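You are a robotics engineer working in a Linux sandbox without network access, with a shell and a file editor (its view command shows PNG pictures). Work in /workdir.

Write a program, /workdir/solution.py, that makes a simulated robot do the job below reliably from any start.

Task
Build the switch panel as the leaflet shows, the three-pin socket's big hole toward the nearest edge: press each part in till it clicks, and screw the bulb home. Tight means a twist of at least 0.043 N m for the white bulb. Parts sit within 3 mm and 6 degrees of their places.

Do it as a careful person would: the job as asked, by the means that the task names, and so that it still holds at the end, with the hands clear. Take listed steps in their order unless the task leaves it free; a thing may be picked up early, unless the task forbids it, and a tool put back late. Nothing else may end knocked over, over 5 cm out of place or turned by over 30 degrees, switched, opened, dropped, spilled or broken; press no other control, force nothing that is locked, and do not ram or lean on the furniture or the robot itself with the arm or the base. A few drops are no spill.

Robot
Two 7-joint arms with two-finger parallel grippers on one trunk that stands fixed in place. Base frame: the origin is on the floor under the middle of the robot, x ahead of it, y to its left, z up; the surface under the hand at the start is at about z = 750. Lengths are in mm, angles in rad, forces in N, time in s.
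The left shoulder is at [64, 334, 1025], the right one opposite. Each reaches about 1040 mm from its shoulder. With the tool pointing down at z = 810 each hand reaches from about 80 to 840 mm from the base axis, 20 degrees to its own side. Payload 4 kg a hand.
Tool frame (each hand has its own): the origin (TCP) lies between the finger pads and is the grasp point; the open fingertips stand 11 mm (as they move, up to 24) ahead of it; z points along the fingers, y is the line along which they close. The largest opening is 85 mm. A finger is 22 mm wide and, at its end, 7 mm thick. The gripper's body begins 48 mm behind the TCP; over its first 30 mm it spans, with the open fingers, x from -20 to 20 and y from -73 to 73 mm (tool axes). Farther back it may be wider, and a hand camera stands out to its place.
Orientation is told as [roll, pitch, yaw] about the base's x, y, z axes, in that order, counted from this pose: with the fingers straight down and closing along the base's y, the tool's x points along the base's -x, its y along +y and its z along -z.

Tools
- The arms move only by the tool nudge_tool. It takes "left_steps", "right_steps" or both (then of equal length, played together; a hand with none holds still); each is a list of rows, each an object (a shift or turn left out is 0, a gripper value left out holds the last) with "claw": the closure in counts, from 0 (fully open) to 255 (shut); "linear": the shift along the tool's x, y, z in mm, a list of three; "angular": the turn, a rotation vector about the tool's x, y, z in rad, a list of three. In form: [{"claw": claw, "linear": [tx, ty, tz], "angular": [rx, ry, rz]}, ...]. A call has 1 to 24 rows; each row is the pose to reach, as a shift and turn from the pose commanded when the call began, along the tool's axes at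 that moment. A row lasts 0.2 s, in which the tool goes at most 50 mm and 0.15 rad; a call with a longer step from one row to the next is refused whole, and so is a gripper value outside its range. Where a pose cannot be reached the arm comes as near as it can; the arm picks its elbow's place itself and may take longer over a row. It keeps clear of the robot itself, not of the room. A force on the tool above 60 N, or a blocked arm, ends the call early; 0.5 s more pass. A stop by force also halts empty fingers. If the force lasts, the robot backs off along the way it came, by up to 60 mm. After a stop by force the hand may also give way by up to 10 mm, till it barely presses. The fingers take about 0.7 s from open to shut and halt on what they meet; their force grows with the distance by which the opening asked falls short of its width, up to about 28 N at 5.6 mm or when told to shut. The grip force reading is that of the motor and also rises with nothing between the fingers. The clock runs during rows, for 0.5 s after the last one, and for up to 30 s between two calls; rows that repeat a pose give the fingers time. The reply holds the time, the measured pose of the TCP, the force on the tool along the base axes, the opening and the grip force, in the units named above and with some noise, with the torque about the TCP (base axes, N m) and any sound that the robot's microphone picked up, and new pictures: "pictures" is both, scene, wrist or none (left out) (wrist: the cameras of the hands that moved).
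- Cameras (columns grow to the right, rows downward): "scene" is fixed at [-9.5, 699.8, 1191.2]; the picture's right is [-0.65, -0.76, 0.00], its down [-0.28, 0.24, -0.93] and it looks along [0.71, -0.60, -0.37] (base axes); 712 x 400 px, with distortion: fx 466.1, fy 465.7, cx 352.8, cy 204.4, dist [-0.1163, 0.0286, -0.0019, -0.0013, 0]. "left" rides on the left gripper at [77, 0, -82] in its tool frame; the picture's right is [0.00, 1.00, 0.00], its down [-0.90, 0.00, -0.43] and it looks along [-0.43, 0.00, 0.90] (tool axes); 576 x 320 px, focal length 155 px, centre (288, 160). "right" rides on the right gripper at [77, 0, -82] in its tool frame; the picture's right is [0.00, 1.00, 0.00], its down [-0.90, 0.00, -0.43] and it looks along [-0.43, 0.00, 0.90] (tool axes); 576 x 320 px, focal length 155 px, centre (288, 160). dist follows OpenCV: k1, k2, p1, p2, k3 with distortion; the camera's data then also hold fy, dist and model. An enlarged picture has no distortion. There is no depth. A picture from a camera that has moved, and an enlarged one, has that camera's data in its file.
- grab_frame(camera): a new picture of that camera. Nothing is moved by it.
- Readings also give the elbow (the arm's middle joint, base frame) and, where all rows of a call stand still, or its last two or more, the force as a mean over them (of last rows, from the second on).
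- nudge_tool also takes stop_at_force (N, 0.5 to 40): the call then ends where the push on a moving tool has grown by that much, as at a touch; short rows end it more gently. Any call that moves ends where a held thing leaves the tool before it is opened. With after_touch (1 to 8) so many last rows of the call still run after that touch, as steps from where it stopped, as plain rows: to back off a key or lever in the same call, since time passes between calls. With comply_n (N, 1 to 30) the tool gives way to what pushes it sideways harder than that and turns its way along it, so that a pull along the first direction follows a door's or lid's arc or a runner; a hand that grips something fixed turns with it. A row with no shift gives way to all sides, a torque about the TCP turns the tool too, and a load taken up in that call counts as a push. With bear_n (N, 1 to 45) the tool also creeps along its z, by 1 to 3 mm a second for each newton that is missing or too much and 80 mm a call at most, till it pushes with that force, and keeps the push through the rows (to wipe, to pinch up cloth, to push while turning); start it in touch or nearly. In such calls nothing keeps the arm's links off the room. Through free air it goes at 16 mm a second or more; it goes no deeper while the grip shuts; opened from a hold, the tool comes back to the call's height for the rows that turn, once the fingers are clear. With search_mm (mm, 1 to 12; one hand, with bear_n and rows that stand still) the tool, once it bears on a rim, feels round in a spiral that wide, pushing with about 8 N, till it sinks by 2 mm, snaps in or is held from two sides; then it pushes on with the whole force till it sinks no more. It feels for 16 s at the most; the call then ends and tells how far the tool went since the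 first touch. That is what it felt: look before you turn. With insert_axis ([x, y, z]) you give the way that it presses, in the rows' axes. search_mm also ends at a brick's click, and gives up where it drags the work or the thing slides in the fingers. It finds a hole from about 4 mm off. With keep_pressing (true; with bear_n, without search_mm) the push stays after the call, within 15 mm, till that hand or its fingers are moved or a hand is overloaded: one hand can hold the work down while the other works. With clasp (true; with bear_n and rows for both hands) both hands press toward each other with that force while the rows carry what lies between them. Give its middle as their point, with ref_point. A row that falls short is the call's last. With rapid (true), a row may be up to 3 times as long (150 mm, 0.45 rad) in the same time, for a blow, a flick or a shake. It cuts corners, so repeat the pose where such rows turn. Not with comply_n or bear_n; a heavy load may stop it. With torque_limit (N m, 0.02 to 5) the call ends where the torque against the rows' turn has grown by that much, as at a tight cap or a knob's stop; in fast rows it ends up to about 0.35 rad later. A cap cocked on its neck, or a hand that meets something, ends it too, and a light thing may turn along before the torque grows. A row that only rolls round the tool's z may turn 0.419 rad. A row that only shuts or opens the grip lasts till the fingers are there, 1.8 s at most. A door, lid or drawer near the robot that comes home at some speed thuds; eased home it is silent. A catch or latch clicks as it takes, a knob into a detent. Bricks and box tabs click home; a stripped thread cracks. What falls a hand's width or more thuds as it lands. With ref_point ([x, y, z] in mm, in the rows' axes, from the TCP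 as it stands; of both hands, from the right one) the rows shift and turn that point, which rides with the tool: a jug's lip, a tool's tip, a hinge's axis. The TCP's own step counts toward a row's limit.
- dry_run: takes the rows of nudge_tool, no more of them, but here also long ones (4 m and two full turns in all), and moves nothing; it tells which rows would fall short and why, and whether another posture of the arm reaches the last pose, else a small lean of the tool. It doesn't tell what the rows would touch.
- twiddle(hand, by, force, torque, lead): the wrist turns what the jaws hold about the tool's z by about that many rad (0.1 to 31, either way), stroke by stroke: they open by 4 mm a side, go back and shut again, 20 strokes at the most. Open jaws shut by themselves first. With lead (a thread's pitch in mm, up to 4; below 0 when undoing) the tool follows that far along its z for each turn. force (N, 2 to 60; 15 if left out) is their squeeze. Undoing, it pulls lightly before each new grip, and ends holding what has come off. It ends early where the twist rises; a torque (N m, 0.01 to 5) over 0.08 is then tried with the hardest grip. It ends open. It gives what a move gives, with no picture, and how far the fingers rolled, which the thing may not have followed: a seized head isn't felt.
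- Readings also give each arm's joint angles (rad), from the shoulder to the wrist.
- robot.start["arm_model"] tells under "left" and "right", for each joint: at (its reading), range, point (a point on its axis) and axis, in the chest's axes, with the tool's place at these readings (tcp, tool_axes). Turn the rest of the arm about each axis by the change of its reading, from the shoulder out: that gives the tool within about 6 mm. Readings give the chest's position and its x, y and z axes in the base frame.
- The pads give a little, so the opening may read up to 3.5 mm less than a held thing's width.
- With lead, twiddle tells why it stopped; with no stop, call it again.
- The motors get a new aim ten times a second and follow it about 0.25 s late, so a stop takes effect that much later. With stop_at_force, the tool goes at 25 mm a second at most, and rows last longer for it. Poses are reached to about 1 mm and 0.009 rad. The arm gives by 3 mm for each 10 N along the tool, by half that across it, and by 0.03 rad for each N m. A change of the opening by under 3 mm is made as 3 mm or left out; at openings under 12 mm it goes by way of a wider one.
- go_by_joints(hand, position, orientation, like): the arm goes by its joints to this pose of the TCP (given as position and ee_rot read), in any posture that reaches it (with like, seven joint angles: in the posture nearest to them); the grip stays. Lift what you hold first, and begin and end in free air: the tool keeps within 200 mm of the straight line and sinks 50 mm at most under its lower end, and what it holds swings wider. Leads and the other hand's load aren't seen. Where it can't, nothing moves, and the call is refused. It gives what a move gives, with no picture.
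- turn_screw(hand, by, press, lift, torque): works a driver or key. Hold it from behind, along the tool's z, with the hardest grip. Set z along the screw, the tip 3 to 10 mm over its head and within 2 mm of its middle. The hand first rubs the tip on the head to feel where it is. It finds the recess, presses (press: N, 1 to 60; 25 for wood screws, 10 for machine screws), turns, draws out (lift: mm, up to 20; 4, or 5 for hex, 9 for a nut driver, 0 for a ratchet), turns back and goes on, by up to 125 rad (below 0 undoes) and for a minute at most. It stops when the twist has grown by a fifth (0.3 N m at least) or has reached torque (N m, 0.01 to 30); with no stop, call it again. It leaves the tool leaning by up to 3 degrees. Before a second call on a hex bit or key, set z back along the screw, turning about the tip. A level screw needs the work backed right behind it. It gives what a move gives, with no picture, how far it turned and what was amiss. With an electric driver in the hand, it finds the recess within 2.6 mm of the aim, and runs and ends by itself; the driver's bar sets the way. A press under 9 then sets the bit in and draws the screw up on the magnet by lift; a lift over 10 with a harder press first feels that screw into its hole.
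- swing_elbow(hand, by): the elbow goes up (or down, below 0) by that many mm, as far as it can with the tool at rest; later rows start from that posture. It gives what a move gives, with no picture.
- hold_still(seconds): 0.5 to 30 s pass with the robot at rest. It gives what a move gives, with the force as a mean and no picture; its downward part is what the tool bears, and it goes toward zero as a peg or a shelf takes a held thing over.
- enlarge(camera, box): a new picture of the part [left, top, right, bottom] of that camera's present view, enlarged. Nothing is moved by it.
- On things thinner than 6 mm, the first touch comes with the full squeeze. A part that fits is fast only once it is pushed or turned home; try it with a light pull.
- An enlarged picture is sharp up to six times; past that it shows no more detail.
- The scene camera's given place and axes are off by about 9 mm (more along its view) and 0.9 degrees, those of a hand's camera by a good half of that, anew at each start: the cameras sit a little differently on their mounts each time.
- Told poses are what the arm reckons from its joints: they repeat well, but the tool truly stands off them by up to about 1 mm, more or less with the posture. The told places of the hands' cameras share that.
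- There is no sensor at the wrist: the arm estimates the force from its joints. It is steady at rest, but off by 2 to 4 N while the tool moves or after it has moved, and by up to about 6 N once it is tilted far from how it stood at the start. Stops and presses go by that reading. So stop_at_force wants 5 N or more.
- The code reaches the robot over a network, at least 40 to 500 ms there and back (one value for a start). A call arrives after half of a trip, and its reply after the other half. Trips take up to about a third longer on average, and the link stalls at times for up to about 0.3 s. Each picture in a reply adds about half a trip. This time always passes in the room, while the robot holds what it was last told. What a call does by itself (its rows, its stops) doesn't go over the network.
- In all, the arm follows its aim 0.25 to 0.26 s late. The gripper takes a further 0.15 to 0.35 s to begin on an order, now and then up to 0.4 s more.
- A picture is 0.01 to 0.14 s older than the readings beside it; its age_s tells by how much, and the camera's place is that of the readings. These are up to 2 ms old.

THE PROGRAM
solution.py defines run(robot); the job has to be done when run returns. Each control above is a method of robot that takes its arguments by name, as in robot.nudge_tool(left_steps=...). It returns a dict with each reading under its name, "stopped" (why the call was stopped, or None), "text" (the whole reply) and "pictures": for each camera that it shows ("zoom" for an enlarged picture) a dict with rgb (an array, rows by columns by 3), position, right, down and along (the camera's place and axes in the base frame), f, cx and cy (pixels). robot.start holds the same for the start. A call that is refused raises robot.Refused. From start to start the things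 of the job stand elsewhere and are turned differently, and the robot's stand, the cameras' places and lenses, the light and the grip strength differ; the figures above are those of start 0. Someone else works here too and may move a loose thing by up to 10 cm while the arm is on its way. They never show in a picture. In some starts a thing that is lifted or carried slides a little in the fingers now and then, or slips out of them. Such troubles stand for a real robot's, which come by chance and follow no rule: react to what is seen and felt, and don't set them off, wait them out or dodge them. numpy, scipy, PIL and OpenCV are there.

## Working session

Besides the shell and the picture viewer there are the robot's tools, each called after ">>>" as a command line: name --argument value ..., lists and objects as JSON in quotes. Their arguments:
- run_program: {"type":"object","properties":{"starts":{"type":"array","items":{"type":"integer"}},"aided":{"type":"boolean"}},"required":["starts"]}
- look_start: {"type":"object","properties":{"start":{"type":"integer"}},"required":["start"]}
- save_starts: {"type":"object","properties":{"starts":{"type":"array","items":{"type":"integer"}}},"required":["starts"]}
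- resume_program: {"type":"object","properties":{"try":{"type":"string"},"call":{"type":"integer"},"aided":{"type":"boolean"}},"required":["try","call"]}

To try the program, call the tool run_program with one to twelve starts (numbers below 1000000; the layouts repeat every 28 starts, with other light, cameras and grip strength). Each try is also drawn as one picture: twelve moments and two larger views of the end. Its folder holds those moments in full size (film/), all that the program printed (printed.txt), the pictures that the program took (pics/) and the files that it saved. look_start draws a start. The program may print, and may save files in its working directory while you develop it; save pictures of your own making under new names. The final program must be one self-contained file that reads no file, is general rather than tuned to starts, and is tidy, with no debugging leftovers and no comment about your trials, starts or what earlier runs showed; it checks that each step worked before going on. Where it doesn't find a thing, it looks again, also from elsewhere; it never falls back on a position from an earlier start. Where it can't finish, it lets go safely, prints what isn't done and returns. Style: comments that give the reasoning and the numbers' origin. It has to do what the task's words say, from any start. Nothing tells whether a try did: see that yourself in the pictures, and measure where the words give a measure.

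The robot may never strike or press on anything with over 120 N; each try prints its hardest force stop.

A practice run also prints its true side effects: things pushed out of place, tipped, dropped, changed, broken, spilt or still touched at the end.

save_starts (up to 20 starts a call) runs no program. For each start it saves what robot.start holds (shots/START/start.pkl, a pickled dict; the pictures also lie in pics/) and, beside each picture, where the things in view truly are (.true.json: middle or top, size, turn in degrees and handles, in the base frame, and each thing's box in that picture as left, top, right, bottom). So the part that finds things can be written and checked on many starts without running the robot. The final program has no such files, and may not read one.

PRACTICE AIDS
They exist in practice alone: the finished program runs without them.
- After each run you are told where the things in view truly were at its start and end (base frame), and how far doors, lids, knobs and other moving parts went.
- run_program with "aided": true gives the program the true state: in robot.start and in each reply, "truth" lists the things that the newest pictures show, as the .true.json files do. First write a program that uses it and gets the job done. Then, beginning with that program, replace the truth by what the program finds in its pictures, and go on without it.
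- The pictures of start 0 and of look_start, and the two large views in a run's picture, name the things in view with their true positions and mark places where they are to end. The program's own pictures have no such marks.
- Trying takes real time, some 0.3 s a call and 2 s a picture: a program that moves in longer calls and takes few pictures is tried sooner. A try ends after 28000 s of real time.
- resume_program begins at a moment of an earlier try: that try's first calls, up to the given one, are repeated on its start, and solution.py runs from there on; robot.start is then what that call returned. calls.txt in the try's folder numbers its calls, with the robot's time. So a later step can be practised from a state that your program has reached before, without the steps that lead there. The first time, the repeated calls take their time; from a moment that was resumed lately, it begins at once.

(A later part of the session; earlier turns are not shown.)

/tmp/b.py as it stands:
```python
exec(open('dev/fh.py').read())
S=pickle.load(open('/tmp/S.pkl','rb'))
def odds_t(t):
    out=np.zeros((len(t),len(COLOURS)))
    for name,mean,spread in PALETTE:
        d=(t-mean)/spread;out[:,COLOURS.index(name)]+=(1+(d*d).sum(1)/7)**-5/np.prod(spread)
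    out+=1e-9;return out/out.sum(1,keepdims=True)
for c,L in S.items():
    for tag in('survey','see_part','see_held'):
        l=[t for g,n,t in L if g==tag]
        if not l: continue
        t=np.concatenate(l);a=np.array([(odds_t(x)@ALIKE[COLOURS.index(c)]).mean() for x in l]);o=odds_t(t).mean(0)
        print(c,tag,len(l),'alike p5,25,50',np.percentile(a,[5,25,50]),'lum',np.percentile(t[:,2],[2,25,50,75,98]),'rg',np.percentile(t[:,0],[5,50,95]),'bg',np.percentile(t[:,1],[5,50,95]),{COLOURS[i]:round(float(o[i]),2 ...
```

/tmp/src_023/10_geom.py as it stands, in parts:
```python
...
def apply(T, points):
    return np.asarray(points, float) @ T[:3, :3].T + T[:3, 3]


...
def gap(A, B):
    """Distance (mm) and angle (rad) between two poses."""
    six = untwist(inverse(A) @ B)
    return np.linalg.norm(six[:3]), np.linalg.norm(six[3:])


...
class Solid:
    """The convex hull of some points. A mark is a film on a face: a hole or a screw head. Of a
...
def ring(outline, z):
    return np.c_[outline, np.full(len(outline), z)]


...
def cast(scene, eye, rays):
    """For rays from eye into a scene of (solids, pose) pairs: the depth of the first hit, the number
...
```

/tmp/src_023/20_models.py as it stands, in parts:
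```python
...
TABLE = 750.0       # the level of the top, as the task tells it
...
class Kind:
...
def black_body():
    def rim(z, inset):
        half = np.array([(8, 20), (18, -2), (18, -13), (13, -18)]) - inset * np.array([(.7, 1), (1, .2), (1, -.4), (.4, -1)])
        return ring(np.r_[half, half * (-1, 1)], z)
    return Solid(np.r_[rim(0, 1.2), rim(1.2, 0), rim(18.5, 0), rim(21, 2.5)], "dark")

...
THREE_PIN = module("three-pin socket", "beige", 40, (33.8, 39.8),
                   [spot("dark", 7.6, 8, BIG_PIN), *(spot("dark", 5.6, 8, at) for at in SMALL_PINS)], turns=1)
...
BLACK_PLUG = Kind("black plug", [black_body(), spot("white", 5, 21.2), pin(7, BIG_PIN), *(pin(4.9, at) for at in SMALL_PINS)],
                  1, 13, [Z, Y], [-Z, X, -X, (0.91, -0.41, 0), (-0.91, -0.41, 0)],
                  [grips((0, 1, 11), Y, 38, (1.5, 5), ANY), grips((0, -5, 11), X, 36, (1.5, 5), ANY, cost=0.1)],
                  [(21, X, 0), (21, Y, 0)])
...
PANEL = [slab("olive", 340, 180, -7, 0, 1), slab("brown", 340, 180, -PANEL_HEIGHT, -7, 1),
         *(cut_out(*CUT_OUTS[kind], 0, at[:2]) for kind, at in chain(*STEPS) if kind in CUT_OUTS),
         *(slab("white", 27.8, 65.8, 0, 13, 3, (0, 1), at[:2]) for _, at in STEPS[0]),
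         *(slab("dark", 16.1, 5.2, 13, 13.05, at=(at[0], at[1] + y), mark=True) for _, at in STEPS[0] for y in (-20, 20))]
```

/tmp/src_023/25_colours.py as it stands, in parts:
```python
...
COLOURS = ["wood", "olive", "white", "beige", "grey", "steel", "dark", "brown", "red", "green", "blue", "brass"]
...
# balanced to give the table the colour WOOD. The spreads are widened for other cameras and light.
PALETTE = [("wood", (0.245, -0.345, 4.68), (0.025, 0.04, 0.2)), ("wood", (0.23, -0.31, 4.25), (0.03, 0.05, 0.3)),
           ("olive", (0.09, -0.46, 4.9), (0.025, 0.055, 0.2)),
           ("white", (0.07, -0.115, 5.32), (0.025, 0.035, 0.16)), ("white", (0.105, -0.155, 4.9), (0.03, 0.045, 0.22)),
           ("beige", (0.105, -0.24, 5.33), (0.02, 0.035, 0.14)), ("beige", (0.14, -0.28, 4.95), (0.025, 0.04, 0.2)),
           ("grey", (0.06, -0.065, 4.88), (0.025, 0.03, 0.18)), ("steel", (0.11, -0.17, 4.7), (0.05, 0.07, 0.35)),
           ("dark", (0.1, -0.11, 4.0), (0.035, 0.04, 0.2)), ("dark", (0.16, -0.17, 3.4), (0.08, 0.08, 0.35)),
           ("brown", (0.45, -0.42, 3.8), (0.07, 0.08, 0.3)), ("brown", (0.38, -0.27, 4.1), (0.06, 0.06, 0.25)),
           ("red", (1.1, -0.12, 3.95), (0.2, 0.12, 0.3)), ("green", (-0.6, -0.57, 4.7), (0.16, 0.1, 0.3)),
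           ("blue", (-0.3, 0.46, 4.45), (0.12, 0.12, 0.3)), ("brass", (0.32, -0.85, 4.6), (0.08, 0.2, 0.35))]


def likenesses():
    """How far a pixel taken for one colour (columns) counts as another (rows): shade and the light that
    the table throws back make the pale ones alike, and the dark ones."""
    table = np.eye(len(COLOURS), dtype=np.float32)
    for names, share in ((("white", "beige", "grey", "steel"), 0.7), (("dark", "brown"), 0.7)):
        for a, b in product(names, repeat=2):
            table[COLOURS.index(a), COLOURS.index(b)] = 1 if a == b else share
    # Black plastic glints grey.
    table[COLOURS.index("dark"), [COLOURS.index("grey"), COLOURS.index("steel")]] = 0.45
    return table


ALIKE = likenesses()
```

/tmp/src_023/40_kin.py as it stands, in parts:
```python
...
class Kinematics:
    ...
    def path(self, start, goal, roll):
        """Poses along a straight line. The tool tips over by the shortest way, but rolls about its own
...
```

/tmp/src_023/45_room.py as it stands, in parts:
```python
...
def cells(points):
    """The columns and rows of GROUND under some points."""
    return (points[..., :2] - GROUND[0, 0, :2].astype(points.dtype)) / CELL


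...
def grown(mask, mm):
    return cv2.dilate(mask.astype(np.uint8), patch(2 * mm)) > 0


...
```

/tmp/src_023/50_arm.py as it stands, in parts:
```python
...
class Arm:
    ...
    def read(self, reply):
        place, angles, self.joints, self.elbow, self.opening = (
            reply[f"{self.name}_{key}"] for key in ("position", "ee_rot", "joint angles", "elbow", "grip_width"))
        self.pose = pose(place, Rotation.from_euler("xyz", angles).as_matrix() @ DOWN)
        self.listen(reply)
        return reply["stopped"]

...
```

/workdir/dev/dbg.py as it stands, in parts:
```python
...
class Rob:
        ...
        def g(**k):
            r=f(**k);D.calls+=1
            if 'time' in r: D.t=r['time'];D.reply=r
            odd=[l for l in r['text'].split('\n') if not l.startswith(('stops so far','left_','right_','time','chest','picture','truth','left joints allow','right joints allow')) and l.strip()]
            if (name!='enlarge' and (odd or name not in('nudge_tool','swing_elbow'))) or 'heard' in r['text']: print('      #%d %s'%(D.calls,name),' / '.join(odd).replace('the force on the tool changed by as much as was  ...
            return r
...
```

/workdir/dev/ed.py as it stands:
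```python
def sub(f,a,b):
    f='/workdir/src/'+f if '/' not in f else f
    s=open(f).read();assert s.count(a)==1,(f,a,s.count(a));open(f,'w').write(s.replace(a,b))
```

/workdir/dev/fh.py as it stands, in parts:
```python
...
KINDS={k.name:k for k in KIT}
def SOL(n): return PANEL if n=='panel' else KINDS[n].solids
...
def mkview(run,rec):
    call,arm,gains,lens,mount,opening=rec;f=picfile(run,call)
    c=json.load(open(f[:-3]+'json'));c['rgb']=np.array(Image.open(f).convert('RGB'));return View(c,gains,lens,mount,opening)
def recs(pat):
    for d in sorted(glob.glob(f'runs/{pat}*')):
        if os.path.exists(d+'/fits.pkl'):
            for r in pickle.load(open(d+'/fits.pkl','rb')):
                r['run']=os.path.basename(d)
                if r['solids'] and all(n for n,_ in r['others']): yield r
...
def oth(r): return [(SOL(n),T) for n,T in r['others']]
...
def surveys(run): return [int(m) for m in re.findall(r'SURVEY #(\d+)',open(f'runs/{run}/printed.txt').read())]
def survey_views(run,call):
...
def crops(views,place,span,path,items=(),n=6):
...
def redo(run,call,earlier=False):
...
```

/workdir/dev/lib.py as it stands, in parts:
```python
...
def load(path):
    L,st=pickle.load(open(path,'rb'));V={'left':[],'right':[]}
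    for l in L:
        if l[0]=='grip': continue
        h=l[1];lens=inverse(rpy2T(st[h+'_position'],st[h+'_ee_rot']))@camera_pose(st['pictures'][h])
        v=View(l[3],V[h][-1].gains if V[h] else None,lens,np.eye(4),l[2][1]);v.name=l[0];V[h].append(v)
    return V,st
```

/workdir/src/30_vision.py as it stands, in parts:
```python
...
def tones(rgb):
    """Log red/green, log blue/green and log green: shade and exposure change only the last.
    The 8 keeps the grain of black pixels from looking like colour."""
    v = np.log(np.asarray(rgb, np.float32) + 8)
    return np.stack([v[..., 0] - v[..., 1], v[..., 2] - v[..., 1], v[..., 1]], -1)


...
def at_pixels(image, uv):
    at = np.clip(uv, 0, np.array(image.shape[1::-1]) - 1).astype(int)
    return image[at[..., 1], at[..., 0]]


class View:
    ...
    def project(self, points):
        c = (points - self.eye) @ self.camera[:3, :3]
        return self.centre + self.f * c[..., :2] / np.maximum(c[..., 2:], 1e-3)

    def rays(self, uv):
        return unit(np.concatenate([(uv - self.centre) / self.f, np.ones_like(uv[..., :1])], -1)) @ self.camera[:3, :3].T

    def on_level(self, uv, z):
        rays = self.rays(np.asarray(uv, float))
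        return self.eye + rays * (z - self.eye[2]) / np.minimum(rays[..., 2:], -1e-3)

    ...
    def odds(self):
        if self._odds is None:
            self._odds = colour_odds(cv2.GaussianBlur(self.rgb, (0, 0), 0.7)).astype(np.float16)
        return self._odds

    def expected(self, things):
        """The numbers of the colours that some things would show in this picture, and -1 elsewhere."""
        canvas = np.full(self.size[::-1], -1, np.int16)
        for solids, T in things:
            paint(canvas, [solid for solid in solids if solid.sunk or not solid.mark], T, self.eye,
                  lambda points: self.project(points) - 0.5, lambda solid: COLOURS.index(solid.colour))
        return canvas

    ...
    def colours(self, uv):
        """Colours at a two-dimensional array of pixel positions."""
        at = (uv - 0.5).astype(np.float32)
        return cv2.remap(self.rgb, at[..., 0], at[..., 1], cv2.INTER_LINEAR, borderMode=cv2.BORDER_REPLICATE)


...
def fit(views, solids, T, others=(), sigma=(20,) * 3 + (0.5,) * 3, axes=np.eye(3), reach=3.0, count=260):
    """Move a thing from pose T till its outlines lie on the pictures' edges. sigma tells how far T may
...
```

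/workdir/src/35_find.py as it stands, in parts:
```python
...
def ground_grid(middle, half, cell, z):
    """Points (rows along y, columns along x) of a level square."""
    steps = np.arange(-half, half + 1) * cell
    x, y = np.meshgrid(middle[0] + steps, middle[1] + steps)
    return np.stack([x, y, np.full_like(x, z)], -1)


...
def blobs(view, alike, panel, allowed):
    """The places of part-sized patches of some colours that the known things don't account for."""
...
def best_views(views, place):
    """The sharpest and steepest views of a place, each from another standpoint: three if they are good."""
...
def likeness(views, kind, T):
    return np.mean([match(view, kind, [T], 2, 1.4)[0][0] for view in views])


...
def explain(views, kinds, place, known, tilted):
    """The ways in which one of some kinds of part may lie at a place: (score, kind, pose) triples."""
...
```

```bash
cd /workdir && cat > /tmp/c.py <<'E'
exec(open('dev/fh.py').read())
S=pickle.load(open('/tmp/S.pkl','rb'))
for c in('dark','white','grey','steel','brown','beige'):
    t=np.concatenate([t for g,n,t in S[c]]);print(c,len(t))
    for lo in np.arange(2.2,5.0,.2):
        m=(t[:,2]>=lo)&(t[:,2]<lo+.2)
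        if m.mean()>.003: print('  %.1f %.3f'%(lo,m.mean()),np.percentile(t[m,0],[16,50,84]),np.percentile(t[m,1],[16,50,84]))
E
python3 /tmp/c.py
```

```text
dark 33912
  2.2 0.013 [0.31 0.41 0.53] [-0.18 -0.12 -0.06]
  2.4 0.020 [0.36 0.54 0.66] [-0.3  -0.22 -0.15]
  2.6 0.022 [0.4 0.6 0.7] [-0.38 -0.29 -0.19]
  2.8 0.020 [0.32 0.57 0.68] [-0.45 -0.36 -0.25]
  3.0 0.029 [0.26 0.47 0.61] [-0.47 -0.36 -0.25]
  3.2 0.041 [0.15 0.25 0.44] [-0.4  -0.32 -0.17]
  3.4 0.057 [0.14 0.2  0.27] [-0.38 -0.3  -0.16]
  3.6 0.083 [0.11 0.14 0.23] [-0.37 -0.18 -0.11]
  3.8 0.199 [0.09 0.11 0.14] [-0.17 -0.12 -0.1 ]
  4.0 0.209 [0.08 0.1  0.13] [-0.15 -0.12 -0.09]
  4.2 0.133 [0.06 0.09 0.13] [-0.14 -0.09 -0.07]
  4.4 0.115 [0.05 0.07 0.1 ] [-0.11 -0.07 -0.06]
  4.6 0.052 [0.04 0.05 0.08] [-0.09 -0.06 -0.05]
  4.8 0.004 [0.04 0.05 0.05] [-0.07 -0.05 -0.04]
white 64011
  4.0 0.006 [0.08 0.14 0.18] [-0.26 -0.22 -0.15]
  4.2 0.018 [0.08 0.13 0.16] [-0.24 -0.2  -0.15]
  4.4 0.048 [0.09 0.12 0.15] [-0.22 -0.19 -0.15]
  4.6 0.088 [0.08 0.11 0.14] [-0.21 -0.18 -0.14]
  4.8 0.120 [0.07 0.1  0.13] [-0.2  -0.16 -0.12]
grey 4880
  4.2 0.012 [0.03 0.06 0.09] [-0.11 -0.09 -0.06]
  4.4 0.054 [0.04 0.06 0.08] [-0.11 -0.08 -0.06]
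  4.6 0.160 [0.05 0.06 0.08] [-0.1  -0.08 -0.06]
  4.8 0.569 [0.04 0.05 0.06] [-0.08 -0.07 -0.06]
steel 1900
  3.0 0.003 [-0.01 -0.    0.01] [-0.13 -0.11 -0.11]
  3.8 0.006 [0.03 0.24 0.25] [-0.41 -0.33 -0.11]
  4.0 0.032 [0.18 0.21 0.23] [-0.39 -0.34 -0.27]
  4.2 0.107 [0.14 0.18 0.21] [-0.34 -0.28 -0.23]
  4.4 0.177 [0.09 0.13 0.17] [-0.28 -0.22 -0.17]
  4.6 0.246 [0.06 0.09 0.11] [-0.2  -0.16 -0.14]
  4.8 0.205 [0.05 0.07 0.09] [-0.17 -0.14 -0.12]
brown 5280
  2.6 0.003 [0.53 0.64 0.69] [-0.37 -0.32 -0.29]
  2.8 0.004 [0.55 0.59 0.61] [-0.42 -0.35 -0.28]
  3.0 0.005 [0.5  0.55 0.59] [-0.46 -0.42 -0.37]
  3.2 0.013 [0.44 0.52 0.55] [-0.49 -0.42 -0.32]
  3.4 0.062 [0.43 0.49 0.55] [-0.52 -0.44 -0.32]
  3.6 0.151 [0.38 0.47 0.52] [-0.48 -0.4  -0.27]
  3.8 0.240 [0.35 0.43 0.51] [-0.46 -0.33 -0.24]
  4.0 0.226 [0.34 0.4  0.48] [-0.37 -0.28 -0.23]
  4.2 0.150 [0.3  0.37 0.41] [-0.29 -0.24 -0.18]
  4.4 0.085 [0.22 0.28 0.33] [-0.22 -0.17 -0.13]
  4.6 0.051 [0.17 0.21 0.25] [-0.15 -0.12 -0.1 ]
  4.8 0.009 [0.16 0.18 0.21] [-0.14 -0.11 -0.09]
beige 11840
  4.4 0.006 [0.13 0.15 0.18] [-0.36 -0.32 -0.28]
  4.6 0.025 [0.13 0.14 0.16] [-0.34 -0.33 -0.29]
  4.8 0.074 [0.12 0.14 0.15] [-0.32 -0.29 -0.27]
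```

```bash
cd /workdir && python3 - <<'E'
exec(open('dev/ed.py').read())
s=open('src/25_colours.py').read()
i=s.index('PALETTE = ');j=s.index('def likenesses')
s=s[:i]+'''PALETTE = [("wood", (0.245, -0.345, 4.68), (0.025, 0.04, 0.2)), ("wood", (0.23, -0.31, 4.25), (0.03, 0.05, 0.3)),
           ("olive", (0.09, -0.46, 4.9), (0.025, 0.055, 0.2)),
           ("white", (0.07, -0.115, 5.32), (0.025, 0.035, 0.16)), ("white", (0.105, -0.16, 4.9), (0.03, 0.04, 0.2)),
           ("white", (0.125, -0.195, 4.52), (0.03, 0.035, 0.2)),
           ("beige", (0.105, -0.24, 5.33), (0.02, 0.035, 0.14)), ("beige", (0.14, -0.28, 4.95), (0.025, 0.04, 0.2)),
           ("grey", (0.055, -0.07, 4.9), (0.022, 0.025, 0.15)), ("steel", (0.11, -0.17, 4.75), (0.05, 0.07, 0.3)),
           ("dark", (0.07, -0.08, 4.45), (0.022, 0.024, 0.15)), ("dark", (0.105, -0.12, 4.0), (0.03, 0.035, 0.2)),
           ("dark", (0.19, -0.26, 3.5), (0.06, 0.08, 0.25)), ("dark", (0.5, -0.28, 2.7), (0.14, 0.12, 0.3)),
           ("brown", (0.46, -0.41, 3.75), (0.06, 0.07, 0.25)), ("brown", (0.36, -0.25, 4.2), (0.06, 0.06, 0.22)),
           ("red", (1.1, -0.12, 3.95), (0.2, 0.12, 0.3)), ("green", (-0.6, -0.57, 4.7), (0.16, 0.1, 0.3)),
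           ("blue", (-0.3, 0.46, 4.45), (0.12, 0.12, 0.3)), ("brass", (0.32, -0.85, 4.6), (0.08, 0.2, 0.35))]


'''+s[j:]
s=s.replace('''    table[COLOURS.index("dark"), [COLOURS.index("grey"), COLOURS.index("steel")]] = 0.45
''','''    table[COLOURS.index("dark"), [COLOURS.index("grey"), COLOURS.index("steel")]] = 0.45
    table[COLOURS.index("grey"), COLOURS.index("dark")] = 0.25
''')
open('src/25_colours.py','w').write(s)
sub('20_models.py','''    def rim(z, inset):
        half = np.array([(8, 20), (18, -2), (18, -13), (13, -18)]) - inset * np.array([(.7, 1), (1, .2), (1, -.4), (.4, -1)])
        return ring(np.r_[half, half * (-1, 1)], z)
    return Solid(np.r_[rim(0, 1.2), rim(1.2, 0), rim(18.5, 0), rim(21, 2.5)], "dark")''','''    low, high = np.array([(7, 20), (17, -2), (17, -13), (15, -18)]), np.array([(8, 20), (18, -2), (18, -13), (13, -18)])
    bevel = np.array([(0.7, 1), (1, 0.2), (1, -0.4), (0.4, -1)])
    halves = {0: low - 1.2 * bevel, 1.2: low, 18.5: high, 21: high - 2.5 * bevel}
    return Solid(np.concatenate([ring(np.r_[half, half * (-1, 1)], z) for z, half in halves.items()]), "dark")''')
E
python3 /tmp/b.py | cut -c1-60 | grep -E "dark|white|grey|brown|steel"; export OMP_NUM_THREADS=1 OPENBLAS_NUM_THREADS=1
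cat > dev/rg.py <<'E'
exec(open('dev/fh.py').read())
Q=collections.defaultdict(list);last=None
for r in recs(sys.argv[1]):
    if r['who'] not in('see_part','see_held','see_panel','see_seated'): continue
    if r['who']=='see_panel' and r['n']%6: continue
    if r['views'][0][0]==last: continue
    last=r['views'][0][0]
    T,q=fit([mkview(r['run'],r['views'][0])],SOL(r['solids']),r['T'],oth(r),*r['a'],**r['k'])
    Q[r['who'],r['solids']].append((r['q'],q,gap(T,r['T1'])[0]))
for k,v in sorted(Q.items()):
    v=np.array(v);print(k,len(v),'old',np.percentile(v[:,0],[0,10,50]),'new',np.percentile(v[:,1],[0,10,50]),'moved',np.percentile(v[:,2],[50,100]))
E
time python3 dev/rg.py 023
```

```text
white survey 319 alike p5,25,50 [0.93 0.95 0.97] lum [4.46 5
white see_part 175 alike p5,25,50 [0.88 0.91 0.93] lum [4.33
white see_held 308 alike p5,25,50 [0.79 0.88 0.91] lum [4.3 
dark survey 285 alike p5,25,50 [0.47 0.85 0.93] lum [2.73 3.
dark see_part 96 alike p5,25,50 [0.41 0.79 0.91] lum [2.44 3
dark see_held 154 alike p5,25,50 [0.56 0.78 0.89] lum [2.28 
brown survey 26 alike p5,25,50 [0.75 0.8  0.88] lum [3.44 3.
brown see_part 20 alike p5,25,50 [0.78 0.87 0.91] lum [2.87 
brown see_held 20 alike p5,25,50 [0.79 0.84 0.87] lum [3.36 
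grey survey 31 alike p5,25,50 [0.92 0.93 0.95] lum [4.67 4.8
grey see_part 10 alike p5,25,50 [0.91 0.94 0.94] lum [4.63 4
grey see_held 20 alike p5,25,50 [0.66 0.69 0.71] lum [4.35 4
steel survey 33 alike p5,25,50 [0.55 0.61 0.64] lum [4.14 4.
steel see_part 8 alike p5,25,50 [0.63 0.67 0.71] lum [4.42 4
steel see_held 5 alike p5,25,50 [0.22 0.23 0.67] lum [3.03 4
('see_held', 'batten holder') 10 old [0.66 0.69 0.77] new [0.72 0.74 0.81] moved [0.02 0.07]
('see_held', 'black plug') 11 old [0.4  0.57 0.74] new [0.53 0.56 0.82] moved [0.31 0.55]
('see_held', 'blue knob') 10 old [0.82 0.89 0.96] new [0.83 0.89 0.95] moved [0. 0.]
('see_held', 'bulb') 11 old [0.42 0.74 0.86] new [0.43 0.71 0.87] moved [0.02 0.03]
('see_held', 'fan regulator') 11 old [0.45 0.53 0.84] new [0.27 0.4  0.78] moved [0.06 0.77]
('see_held', 'fuse') 68 old [0.05 0.45 0.87] new [0.02 0.46 0.87] moved [0.01 0.34]
('see_held', 'green plug') 18 old [0.4  0.55 0.75] new [0.4  0.55 0.75] moved [0.   0.01]
('see_held', 'red indicator') 14 old [0.49 0.66 0.9 ] new [0.47 0.65 0.87] moved [0.02 0.21]
('see_held', 'three-pin socket') 21 old [0.42 0.66 0.77] new [0.44 0.63 0.76] moved [0.01 0.21]
('see_held', 'two-pin socket') 10 old [0.82 0.85 0.92] new [0.81 0.83 0.93] moved [0.04 0.18]
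('see_held', 'white switch') 86 old [0.05 0.7  0.86] new [0.03 0.69 0.84] moved [0.04 0.52]
('see_panel', 'panel') 51 old [0.72 0.84 0.94] new [0.78 0.82 0.94] moved [0.01 0.17]
('see_part', 'batten holder') 20 old [0.62 0.74 0.84] new [0.66 0.75 0.86] moved [0.01 0.05]
('see_part', 'black plug') 11 old [0.68 0.69 0.79] new [0.52 0.68 0.9 ] moved [0.15 0.97]
('see_part', 'blue knob') 10 old [0.83 0.85 0.94] new [0.83 0.86 0.95] moved [0.   0.01]
('see_part', 'bulb') 11 old [0.7  0.86 0.92] new [0.71 0.88 0.93] moved [0.01 0.04]
('see_part', 'fan regulator') 11 old [0.59 0.71 0.82] new [0.66 0.69 0.8 ] moved [0.01 0.02]
('see_part', 'fuse') 68 old [0.   0.49 0.89] new [0.   0.56 0.9 ] moved [0.07 3.08]
('see_part', 'green plug') 18 old [0.77 0.8  0.85] new [0.77 0.8  0.85] moved [0.   0.02]
('see_part', 'red indicator') 15 old [0.7  0.81 0.91] new [0.73 0.85 0.9 ] moved [0.01 0.15]
('see_part', 'three-pin socket') 16 old [0.45 0.75 0.88] new [0.44 0.73 0.84] moved [0.01 0.02]
('see_part', 'two-pin socket') 10 old [0.68 0.82 0.87] new [0.62 0.78 0.85] moved [0.01 0.02]
('see_part', 'white switch') 113 old [0.03 0.74 0.9 ] new [0.04 0.77 0.9 ] moved [0.02 0.59]
('see_seated', 'black plug') 2 old [0.07 0.12 0.3 ] new [0.06 0.11 0.31] moved [0.07 0.07]
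('see_seated', 'bulb') 18 old [0.98 0.99 1.  ] new [0.98 0.99 1.  ] moved [0.   0.01]
real	0m27.667s
user	0m27.036s
sys	0m0.181s
```

```bash
cd /workdir && python3 - <<'E'
exec(open('dev/ed.py').read())
sub('25_colours.py','''           ("grey", (0.055, -0.07, 4.9), (0.022, 0.025, 0.15)), ("steel", (0.11, -0.17, 4.75), (0.05, 0.07, 0.3)),
''','''           ("grey", (0.055, -0.07, 4.92), (0.022, 0.025, 0.14)), ("grey", (0.06, -0.085, 4.65), (0.025, 0.028, 0.18)),
           ("steel", (0.11, -0.17, 4.75), (0.05, 0.07, 0.3)),
''')
sub('25_colours.py','''    # Black plastic glints grey.
    table[COLOURS.index("dark"), [COLOURS.index("grey"), COLOURS.index("steel")]] = 0.45
    table[COLOURS.index("grey"), COLOURS.index("dark")] = 0.25
''','''    # Black plastic with a sheen looks like grey in shade.
    for a, b in (("dark", "grey"), ("dark", "steel"), ("grey", "dark")):
        table[COLOURS.index(a), COLOURS.index(b)] = 0.45
''')
E
python3 /tmp/b.py | cut -c1-60 | grep -E "dark|grey"; export OMP_NUM_THREADS=1 OPENBLAS_NUM_THREADS=1; python3 dev/rg.py 023 | grep -E "black|regul"
cat > /tmp/a.py <<'E'
exec(open('dev/fh.py').read())
rows=[]
for run,k in(('023_start7',1),('023_start6',-2)):
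    st,C,fixed,F,t=redo(run,surveys(run)[k],True);print(run,len(F),len(st['todo']),'%.0f s'%t)
    for sc,k,T in F:
        if sc<.6 or T[2,3]>780: print('  %.2f'%sc,k.name,T[:3,3],T[2,:3])
        if T[2,3]>780 or sc<.5: rows.append(np.hstack(crops(C,T[:3,3],140,None,[(k.solids,T,fixed)],n=4)))
cv2.imwrite('view/a.png',np.vstack(rows))
E
python3 /tmp/a.py
```

```text
dark survey 285 alike p5,25,50 [0.47 0.78 0.9 ] lum [2.73 3.
dark see_part 96 alike p5,25,50 [0.4  0.77 0.87] lum [2.44 3
dark see_held 154 alike p5,25,50 [0.53 0.77 0.87] lum [2.28 
grey survey 31 alike p5,25,50 [0.94 0.96 0.97] lum [4.67 4.8
grey see_part 10 alike p5,25,50 [0.94 0.96 0.96] lum [4.63 4
grey see_held 20 alike p5,25,50 [0.81 0.85 0.86] lum [4.35 4
('see_held', 'black plug') 11 old [0.4  0.57 0.74] new [0.53 0.54 0.82] moved [0.31 0.56]
('see_held', 'fan regulator') 11 old [0.45 0.53 0.84] new [0.31 0.4  0.8 ] moved [0.02 0.35]
('see_part', 'black plug') 11 old [0.68 0.69 0.79] new [0.58 0.68 0.9 ] moved [0.09 0.26]
('see_part', 'fan regulator') 11 old [0.59 0.71 0.82] new [0.7  0.7  0.82] moved [0.01 0.02]
('see_seated', 'black plug') 2 old [0.07 0.12 0.3 ] new [0.06 0.11 0.31] moved [0.07 0.07]
023_start7 15 15 98 s
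  0.57 two-pin socket [ 635.54 -142.36  765.48] [0. 0. 1.]
  0.56 red indicator [ 624.62 -349.24  760.41] [0.97 0.11 0.21]
  0.49 batten holder [ 378.72 -374.41  761.73] [-0.  0.  1.]
  0.37 three-pin socket [ 194.05 -355.59  773.95] [ 0.85 -0.24  0.46]
023_start6 2 2 25 s
  0.34 black plug [638.32  66.31 808.46] [-0.08  0.06  0.99]
```

View /workdir/view/a.png

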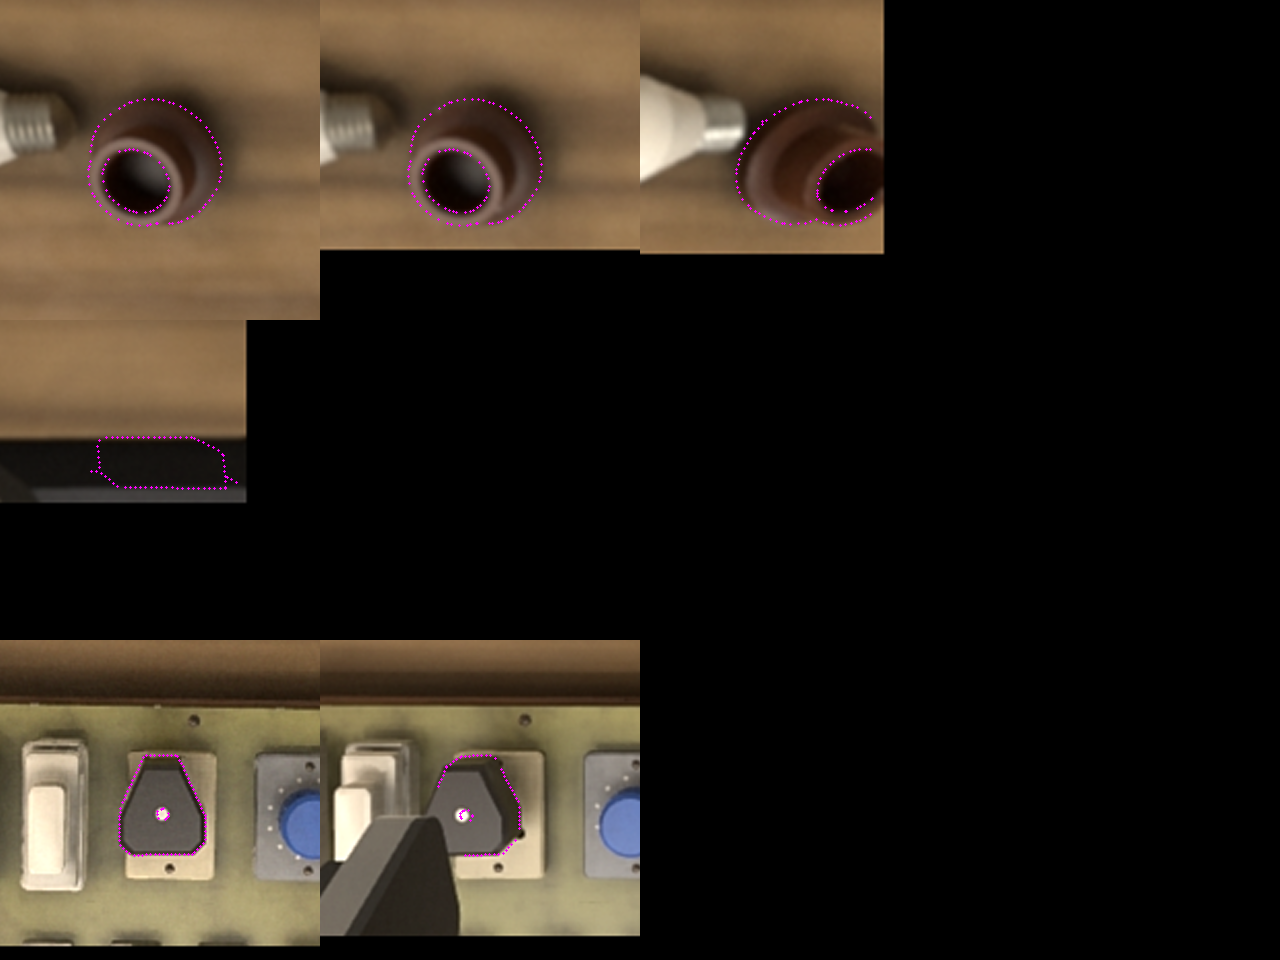

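```bash
cd /workdir && cat > /tmp/a.py <<'E'
exec(open('dev/fh.py').read())
rows=[]
pal=np.array([(72,106,136),(81,135,148),(255,255,255),(170,220,240),(140,140,140),(200,160,160),(20,20,20),(30,50,110),(0,0,255),(0,200,0),(255,0,0),(0,200,255),(255,0,255)],'u1')
for run,k,P in(('023_start7',1,(398,-10,806)),('023_start6',-2,(638,66,820))):
    st,V,C,fixed,top=survey_views(run,surveys(run)[k]);P=np.array(P,float)
    for v in best_views(C,P)[:2]:
        v.known=v.expected(fixed);g=ground_grid(P,150,.5,P[2]);uv=v.project(g)
        print(at_pixels(v.rgb,v.project(P+(0,8,0))),tones(at_pixels(v.rgb,v.project(P+(0,8,0)))))
        rows.append(np.hstack([np.clip(v.colours(uv),0,255).astype('u1')[...,::-1],pal[at_pixels(v.odds(),uv).argmax(-1)],pal[at_pixels(v.known,uv)]]))
cv2.imwrite('view/a.png',np.vstack([np.hstack(rows[:2]),np.hstack(rows[2:])]))
E
python3 /tmp/a.py
```

```text
[113.91 107.12  99.85] [ 0.06 -0.07  4.75]
[95.81 91.2  86.57] [ 0.05 -0.05  4.6 ]
[88.12 83.31 75.03] [ 0.05 -0.09  4.51]
[98.97 91.7  85.26] [ 0.07 -0.07  4.6 ]
```

View /workdir/view/a.png

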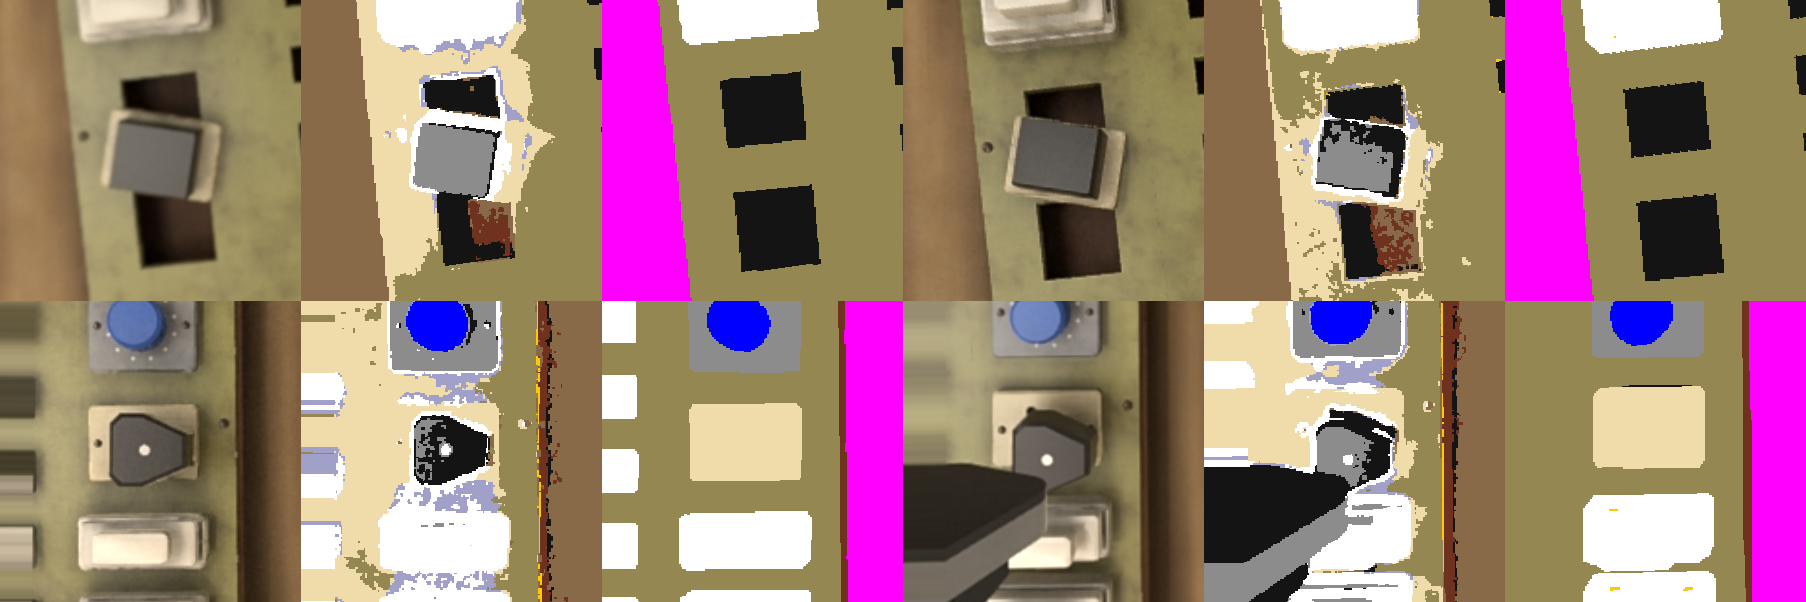

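```bash
cd /workdir && cat > /tmp/a.py <<'E'
exec(open('dev/fh.py').read())
S=pickle.load(open('/tmp/S.pkl','rb'));S['olive']=[];S['wood']=[]
rng=np.random.default_rng(0)
def collect(v,things,tag,top=None):
    p=rng.uniform((3,3),v.size-3,(900,2));d=5
    allp=np.concatenate([p+o for o in((0,0),(d,0),(-d,0),(0,d),(0,-d))])
    dep,body,col=(a.reshape(5,-1) for a in cast(things+v.fingers,v.eye,v.rays(allp)))
    rgb=at_pixels(cv2.GaussianBlur(v.rgb,(0,0),.7),p)
    m=np.all(col==1,0)
    if m.sum()>8: S['olive'].append((tag,'',tones(rgb[m][:80])))
    if top is not None:
        m=np.all(body==-1,0)&at_pixels(top,cells(v.on_level(p,TABLE)))
        if m.sum()>8: S['wood'].append((tag,'',tones(rgb[m][:80])))
for r in recs('02[03]'):
    if r['who']=='see_panel' and r['q']>.6 and r['n']%2: collect(mkview(r['run'],r['views'][0]),[(PANEL,r['T1'])]+oth(r),'see_part')
for d in sorted(glob.glob('runs/02[03]_*')):
    run=os.path.basename(d)
    for c in surveys(run)[:3]:
        st,V,C,fixed,top=survey_views(run,c);th=fixed+[(KINDS[k].solids,T) for k,T,_,_ in st['loose']]
        ok=~grown(~top,25)&~grown(st['clutter']>0,25)
        for v in C: collect(v,th,'survey',ok)
pickle.dump(S,open('/tmp/S.pkl','wb'))
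for c in('olive','wood'):
    t=np.concatenate([t for g,n,t in S[c]]);print(c,len(t))
    for lo in np.arange(3.6,5.4,.15):
        m=(t[:,2]>=lo)&(t[:,2]<lo+.15)
        if m.mean()>.002: print('  %.2f %.3f'%(lo,m.mean()),np.percentile(t[m,0],[2,16,50,84,98]),np.percentile(t[m,1],[2,16,50,84,98]))
E
export OMP_NUM_THREADS=1 OPENBLAS_NUM_THREADS=1; python3 /tmp/a.py;  python3 /tmp/b.py | grep -E "^(olive|wood)"
```

```text
olive 26562
  4.05 0.003 [0.05 0.07 0.09 0.15 0.18] [-0.49 -0.44 -0.38 -0.34 -0.23]
  4.20 0.007 [0.05 0.06 0.08 0.11 0.18] [-0.54 -0.44 -0.39 -0.35 -0.22]
  4.35 0.015 [0.05 0.07 0.08 0.1  0.15] [-0.6  -0.46 -0.41 -0.36 -0.23]
  4.50 0.041 [0.05 0.07 0.09 0.1  0.13] [-0.52 -0.47 -0.44 -0.38 -0.2 ]
  4.65 0.112 [0.06 0.08 0.09 0.1  0.12] [-0.52 -0.48 -0.45 -0.41 -0.27]
  4.80 0.297 [0.07 0.08 0.09 0.1  0.11] [-0.52 -0.49 -0.47 -0.43 -0.31]
  4.95 0.357 [0.06 0.07 0.08 0.09 0.1 ] [-0.51 -0.49 -0.45 -0.37 -0.27]
  5.10 0.143 [0.05 0.06 0.07 0.08 0.1 ] [-0.46 -0.4  -0.35 -0.29 -0.24]
  5.25 0.023 [0.05 0.06 0.07 0.07 0.11] [-0.42 -0.36 -0.31 -0.28 -0.26]
wood 42240
  3.90 0.002 [0.2  0.23 0.25 0.28 0.3 ] [-0.45 -0.43 -0.38 -0.33 -0.29]
  4.05 0.005 [0.09 0.22 0.24 0.27 0.29] [-0.44 -0.4  -0.37 -0.29 -0.12]
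  4.20 0.010 [0.2  0.22 0.24 0.26 0.29] [-0.43 -0.38 -0.34 -0.3  -0.27]
  4.35 0.032 [0.21 0.22 0.24 0.26 0.28] [-0.41 -0.37 -0.34 -0.31 -0.28]
  4.50 0.157 [0.21 0.23 0.24 0.26 0.28] [-0.39 -0.37 -0.34 -0.32 -0.3 ]
  4.65 0.405 [0.22 0.23 0.25 0.26 0.27] [-0.4  -0.37 -0.35 -0.33 -0.31]
  4.80 0.346 [0.21 0.22 0.24 0.25 0.26] [-0.4  -0.38 -0.37 -0.35 -0.33]
  4.95 0.030 [0.12 0.22 0.23 0.24 0.25] [-0.41 -0.39 -0.37 -0.36 -0.24]
  5.25 0.004 [0.02 0.06 0.07 0.08 0.11] [-0.18 -0.15 -0.13 -0.11 -0.08]
  5.40 0.007 [0.06 0.07 0.07 0.08 0.09] [-0.15 -0.14 -0.14 -0.13 -0.12]
olive survey 254 alike p5,25,50 [0.67 0.84 0.98] lum [4.59 4.9  4.96 5.04 5.2 ] rg [0.06 0.09 0.1 ] bg [-0.51 -0.46 -0.31] {'olive': 0.89, 'beige': 0.08, 'steel': 0.02}
olive see_part 166 alike p5,25,50 [0.48 0.68 0.86] lum [4.37 4.79 4.94 5.07 5.29] rg [0.06 0.08 0.11] bg [-0.5  -0.43 -0.28] {'olive': 0.8, 'beige': 0.13, 'steel': 0.04}
wood survey 528 alike p5,25,50 [0.88 0.98 0.99] lum [4.36 4.67 4.76 4.85 4.99] rg [0.22 0.24 0.27] bg [-0.39 -0.36 -0.31] {'wood': 0.97, 'white': 0.01, 'beige': 0.01}
```

```bash
cd /workdir && python3 - <<'E'
exec(open('dev/ed.py').read())
sub('25_colours.py','''           ("olive", (0.09, -0.46, 4.9), (0.025, 0.055, 0.2)),
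''','''           ("olive", (0.088, -0.46, 4.85), (0.022, 0.045, 0.2)), ("olive", (0.068, -0.335, 5.08), (0.016, 0.048, 0.14)),
''')
sub('25_colours.py','("beige", (0.14, -0.28, 4.95), (0.025, 0.04, 0.2))','("beige", (0.135, -0.285, 4.98), (0.019, 0.036, 0.19))')
E
python3 /tmp/b.py | sed 's/lum.*{/{/' | grep -E "^(olive|wood|beige|white|dark|grey)"; cat > /tmp/a.py <<'E'
exec(open('dev/fh.py').read())
for run,k,at,kind in(('023_start7',1,(20,42,14),THREE_PIN),('023_start6',-2,(-10,42,30),BLACK_PLUG)):
    st,V,C,fixed,top=survey_views(run,surveys(run)[k]);P=apply(st['panel'],at);print(P)
    for v in C: v.known=v.expected(fixed)
    alike=ALIKE[COLOURS.index(kind.colour)]>.5
    pl=[p for v in C for p in blobs(v,alike,st['panel'],top) if np.linalg.norm(p-P)<60];print(np.array(pl))
    for p in pl[:1] or [P]:
      for tilt in(False,True):
        t=time.time();G=explain(C,[kind],p,fixed,tilt);print(tilt,'%.1f s'%(time.time()-t))
        for sc,k,T in sorted(G,key=lambda g:-g[0])[:3]: print('  %.2f'%sc,T[:3,3],T[2,:3],[round(float(likeness([v],k,T)),2) for v in best_views(C,p)],fit(best_views(C,p),k.solids,T,fixed,(.01,)*6)[1])
E
export OMP_NUM_THREADS=1 OPENBLAS_NUM_THREADS=1; python3 /tmp/a.py
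```

```text
white survey 319 alike p5,25,50 [0.92 0.95 0.97] {'white': 0.89, 'steel': 0.05, 'grey': 0.03}
white see_part 175 alike p5,25,50 [0.87 0.91 0.93] {'white': 0.8, 'steel': 0.09, 'beige': 0.05}
white see_held 308 alike p5,25,50 [0.79 0.88 0.9 ] {'white': 0.73, 'grey': 0.13, 'steel': 0.07}
beige survey 62 alike p5,25,50 [0.91 0.97 0.99] {'beige': 0.94, 'white': 0.03, 'steel': 0.01}
beige see_part 25 alike p5,25,50 [0.92 0.95 0.98] {'beige': 0.94, 'white': 0.02, 'wood': 0.02}
beige see_held 61 alike p5,25,50 [0.87 0.94 0.96] {'beige': 0.9, 'white': 0.03, 'steel': 0.03}
dark survey 285 alike p5,25,50 [0.47 0.78 0.9 ] {'dark': 0.77, 'grey': 0.1, 'white': 0.06}
dark see_part 96 alike p5,25,50 [0.4  0.77 0.87] {'dark': 0.79, 'grey': 0.09, 'white': 0.05}
dark see_held 154 alike p5,25,50 [0.53 0.77 0.87] {'dark': 0.83, 'grey': 0.05, 'wood': 0.05}
grey survey 31 alike p5,25,50 [0.94 0.96 0.97] {'grey': 0.91, 'white': 0.05, 'dark': 0.03}
grey see_part 10 alike p5,25,50 [0.94 0.96 0.96] {'grey': 0.89, 'white': 0.07, 'dark': 0.02}
grey see_held 20 alike p5,25,50 [0.81 0.85 0.86] {'grey': 0.68, 'dark': 0.16, 'white': 0.12}
olive survey 254 alike p5,25,50 [0.88 0.96 0.99] {'olive': 0.97, 'beige': 0.01, 'steel': 0.01}
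olive see_part 166 alike p5,25,50 [0.83 0.91 0.95] {'olive': 0.94, 'beige': 0.03, 'steel': 0.01}
wood survey 528 alike p5,25,50 [0.89 0.99 0.99] {'wood': 0.97, 'white': 0.01, 'brown': 0.0}
[403.21   0.72 806.  ]
[[405.89  -8.28 806.  ]
 [390.41  -9.99 806.  ]
 [420.72  -6.65 806.  ]
 [405.16  -8.09 806.  ]
 [390.25 -10.71 806.  ]
 [419.29  -5.61 806.  ]
 [405.93  -1.34 806.  ]
 [405.03  -2.59 806.  ]]
False 0.3 s
  0.38 [401.7   -5.86 800.1 ] [-0.  0. -1.] [0.46, 0.52] 0.9370860927152318
  0.38 [401.73  -5.87 800.09] [ 0. -0. -1.] [0.45, 0.52] 0.9210526315789473
  0.22 [407.43  -8.61 807.95] [-0. -0.  1.] [0.56, 0.34] 0.52
True 1.5 s
  0.34 [400.86  -5.65 790.71] [ 0.06 -0.1   0.99] [0.56, 0.45] 0.6666666666666666
  0.32 [402.86  -6.5  794.52] [ 0.12 -0.13  0.98] [0.58, 0.47] 0.6271186440677966
  0.31 [401.97  -6.71 792.58] [-0.2   0.07  0.98] [0.57, 0.46] 0.5868055555555556
[628.97  61.5  822.  ]
[[633.65  65.67 806.  ]
 [637.44  66.21 806.  ]
 [641.39  66.39 806.  ]]
False 0.4 s
  0.31 [636.6   65.42 805.13] [-0.  0.  1.] [0.6, 0.24, 0.43] 0.7225433526011561
  0.20 [634.16  68.09 805.09] [ 0. -0.  1.] [0.56, 0.2, 0.42] 0.5269461077844312
  0.07 [627.03  72.06 810.04] [0. 1. 0.] [0.46, 0.14, 0.39] 0.23529411764705882
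True 2.3 s
  0.34 [638.33  66.32 808.48] [-0.08  0.06  0.99] [0.57, 0.24, 0.43] 0.8121546961325967
  0.32 [636.18  64.79 808.47] [ 0.02 -0.09  1.  ] [0.59, 0.23, 0.43] 0.7405405405405405
  0.25 [641.79  66.32 811.39] [-0.11  0.39  0.91] [0.56, 0.23, 0.42] 0.7301587301587301
```

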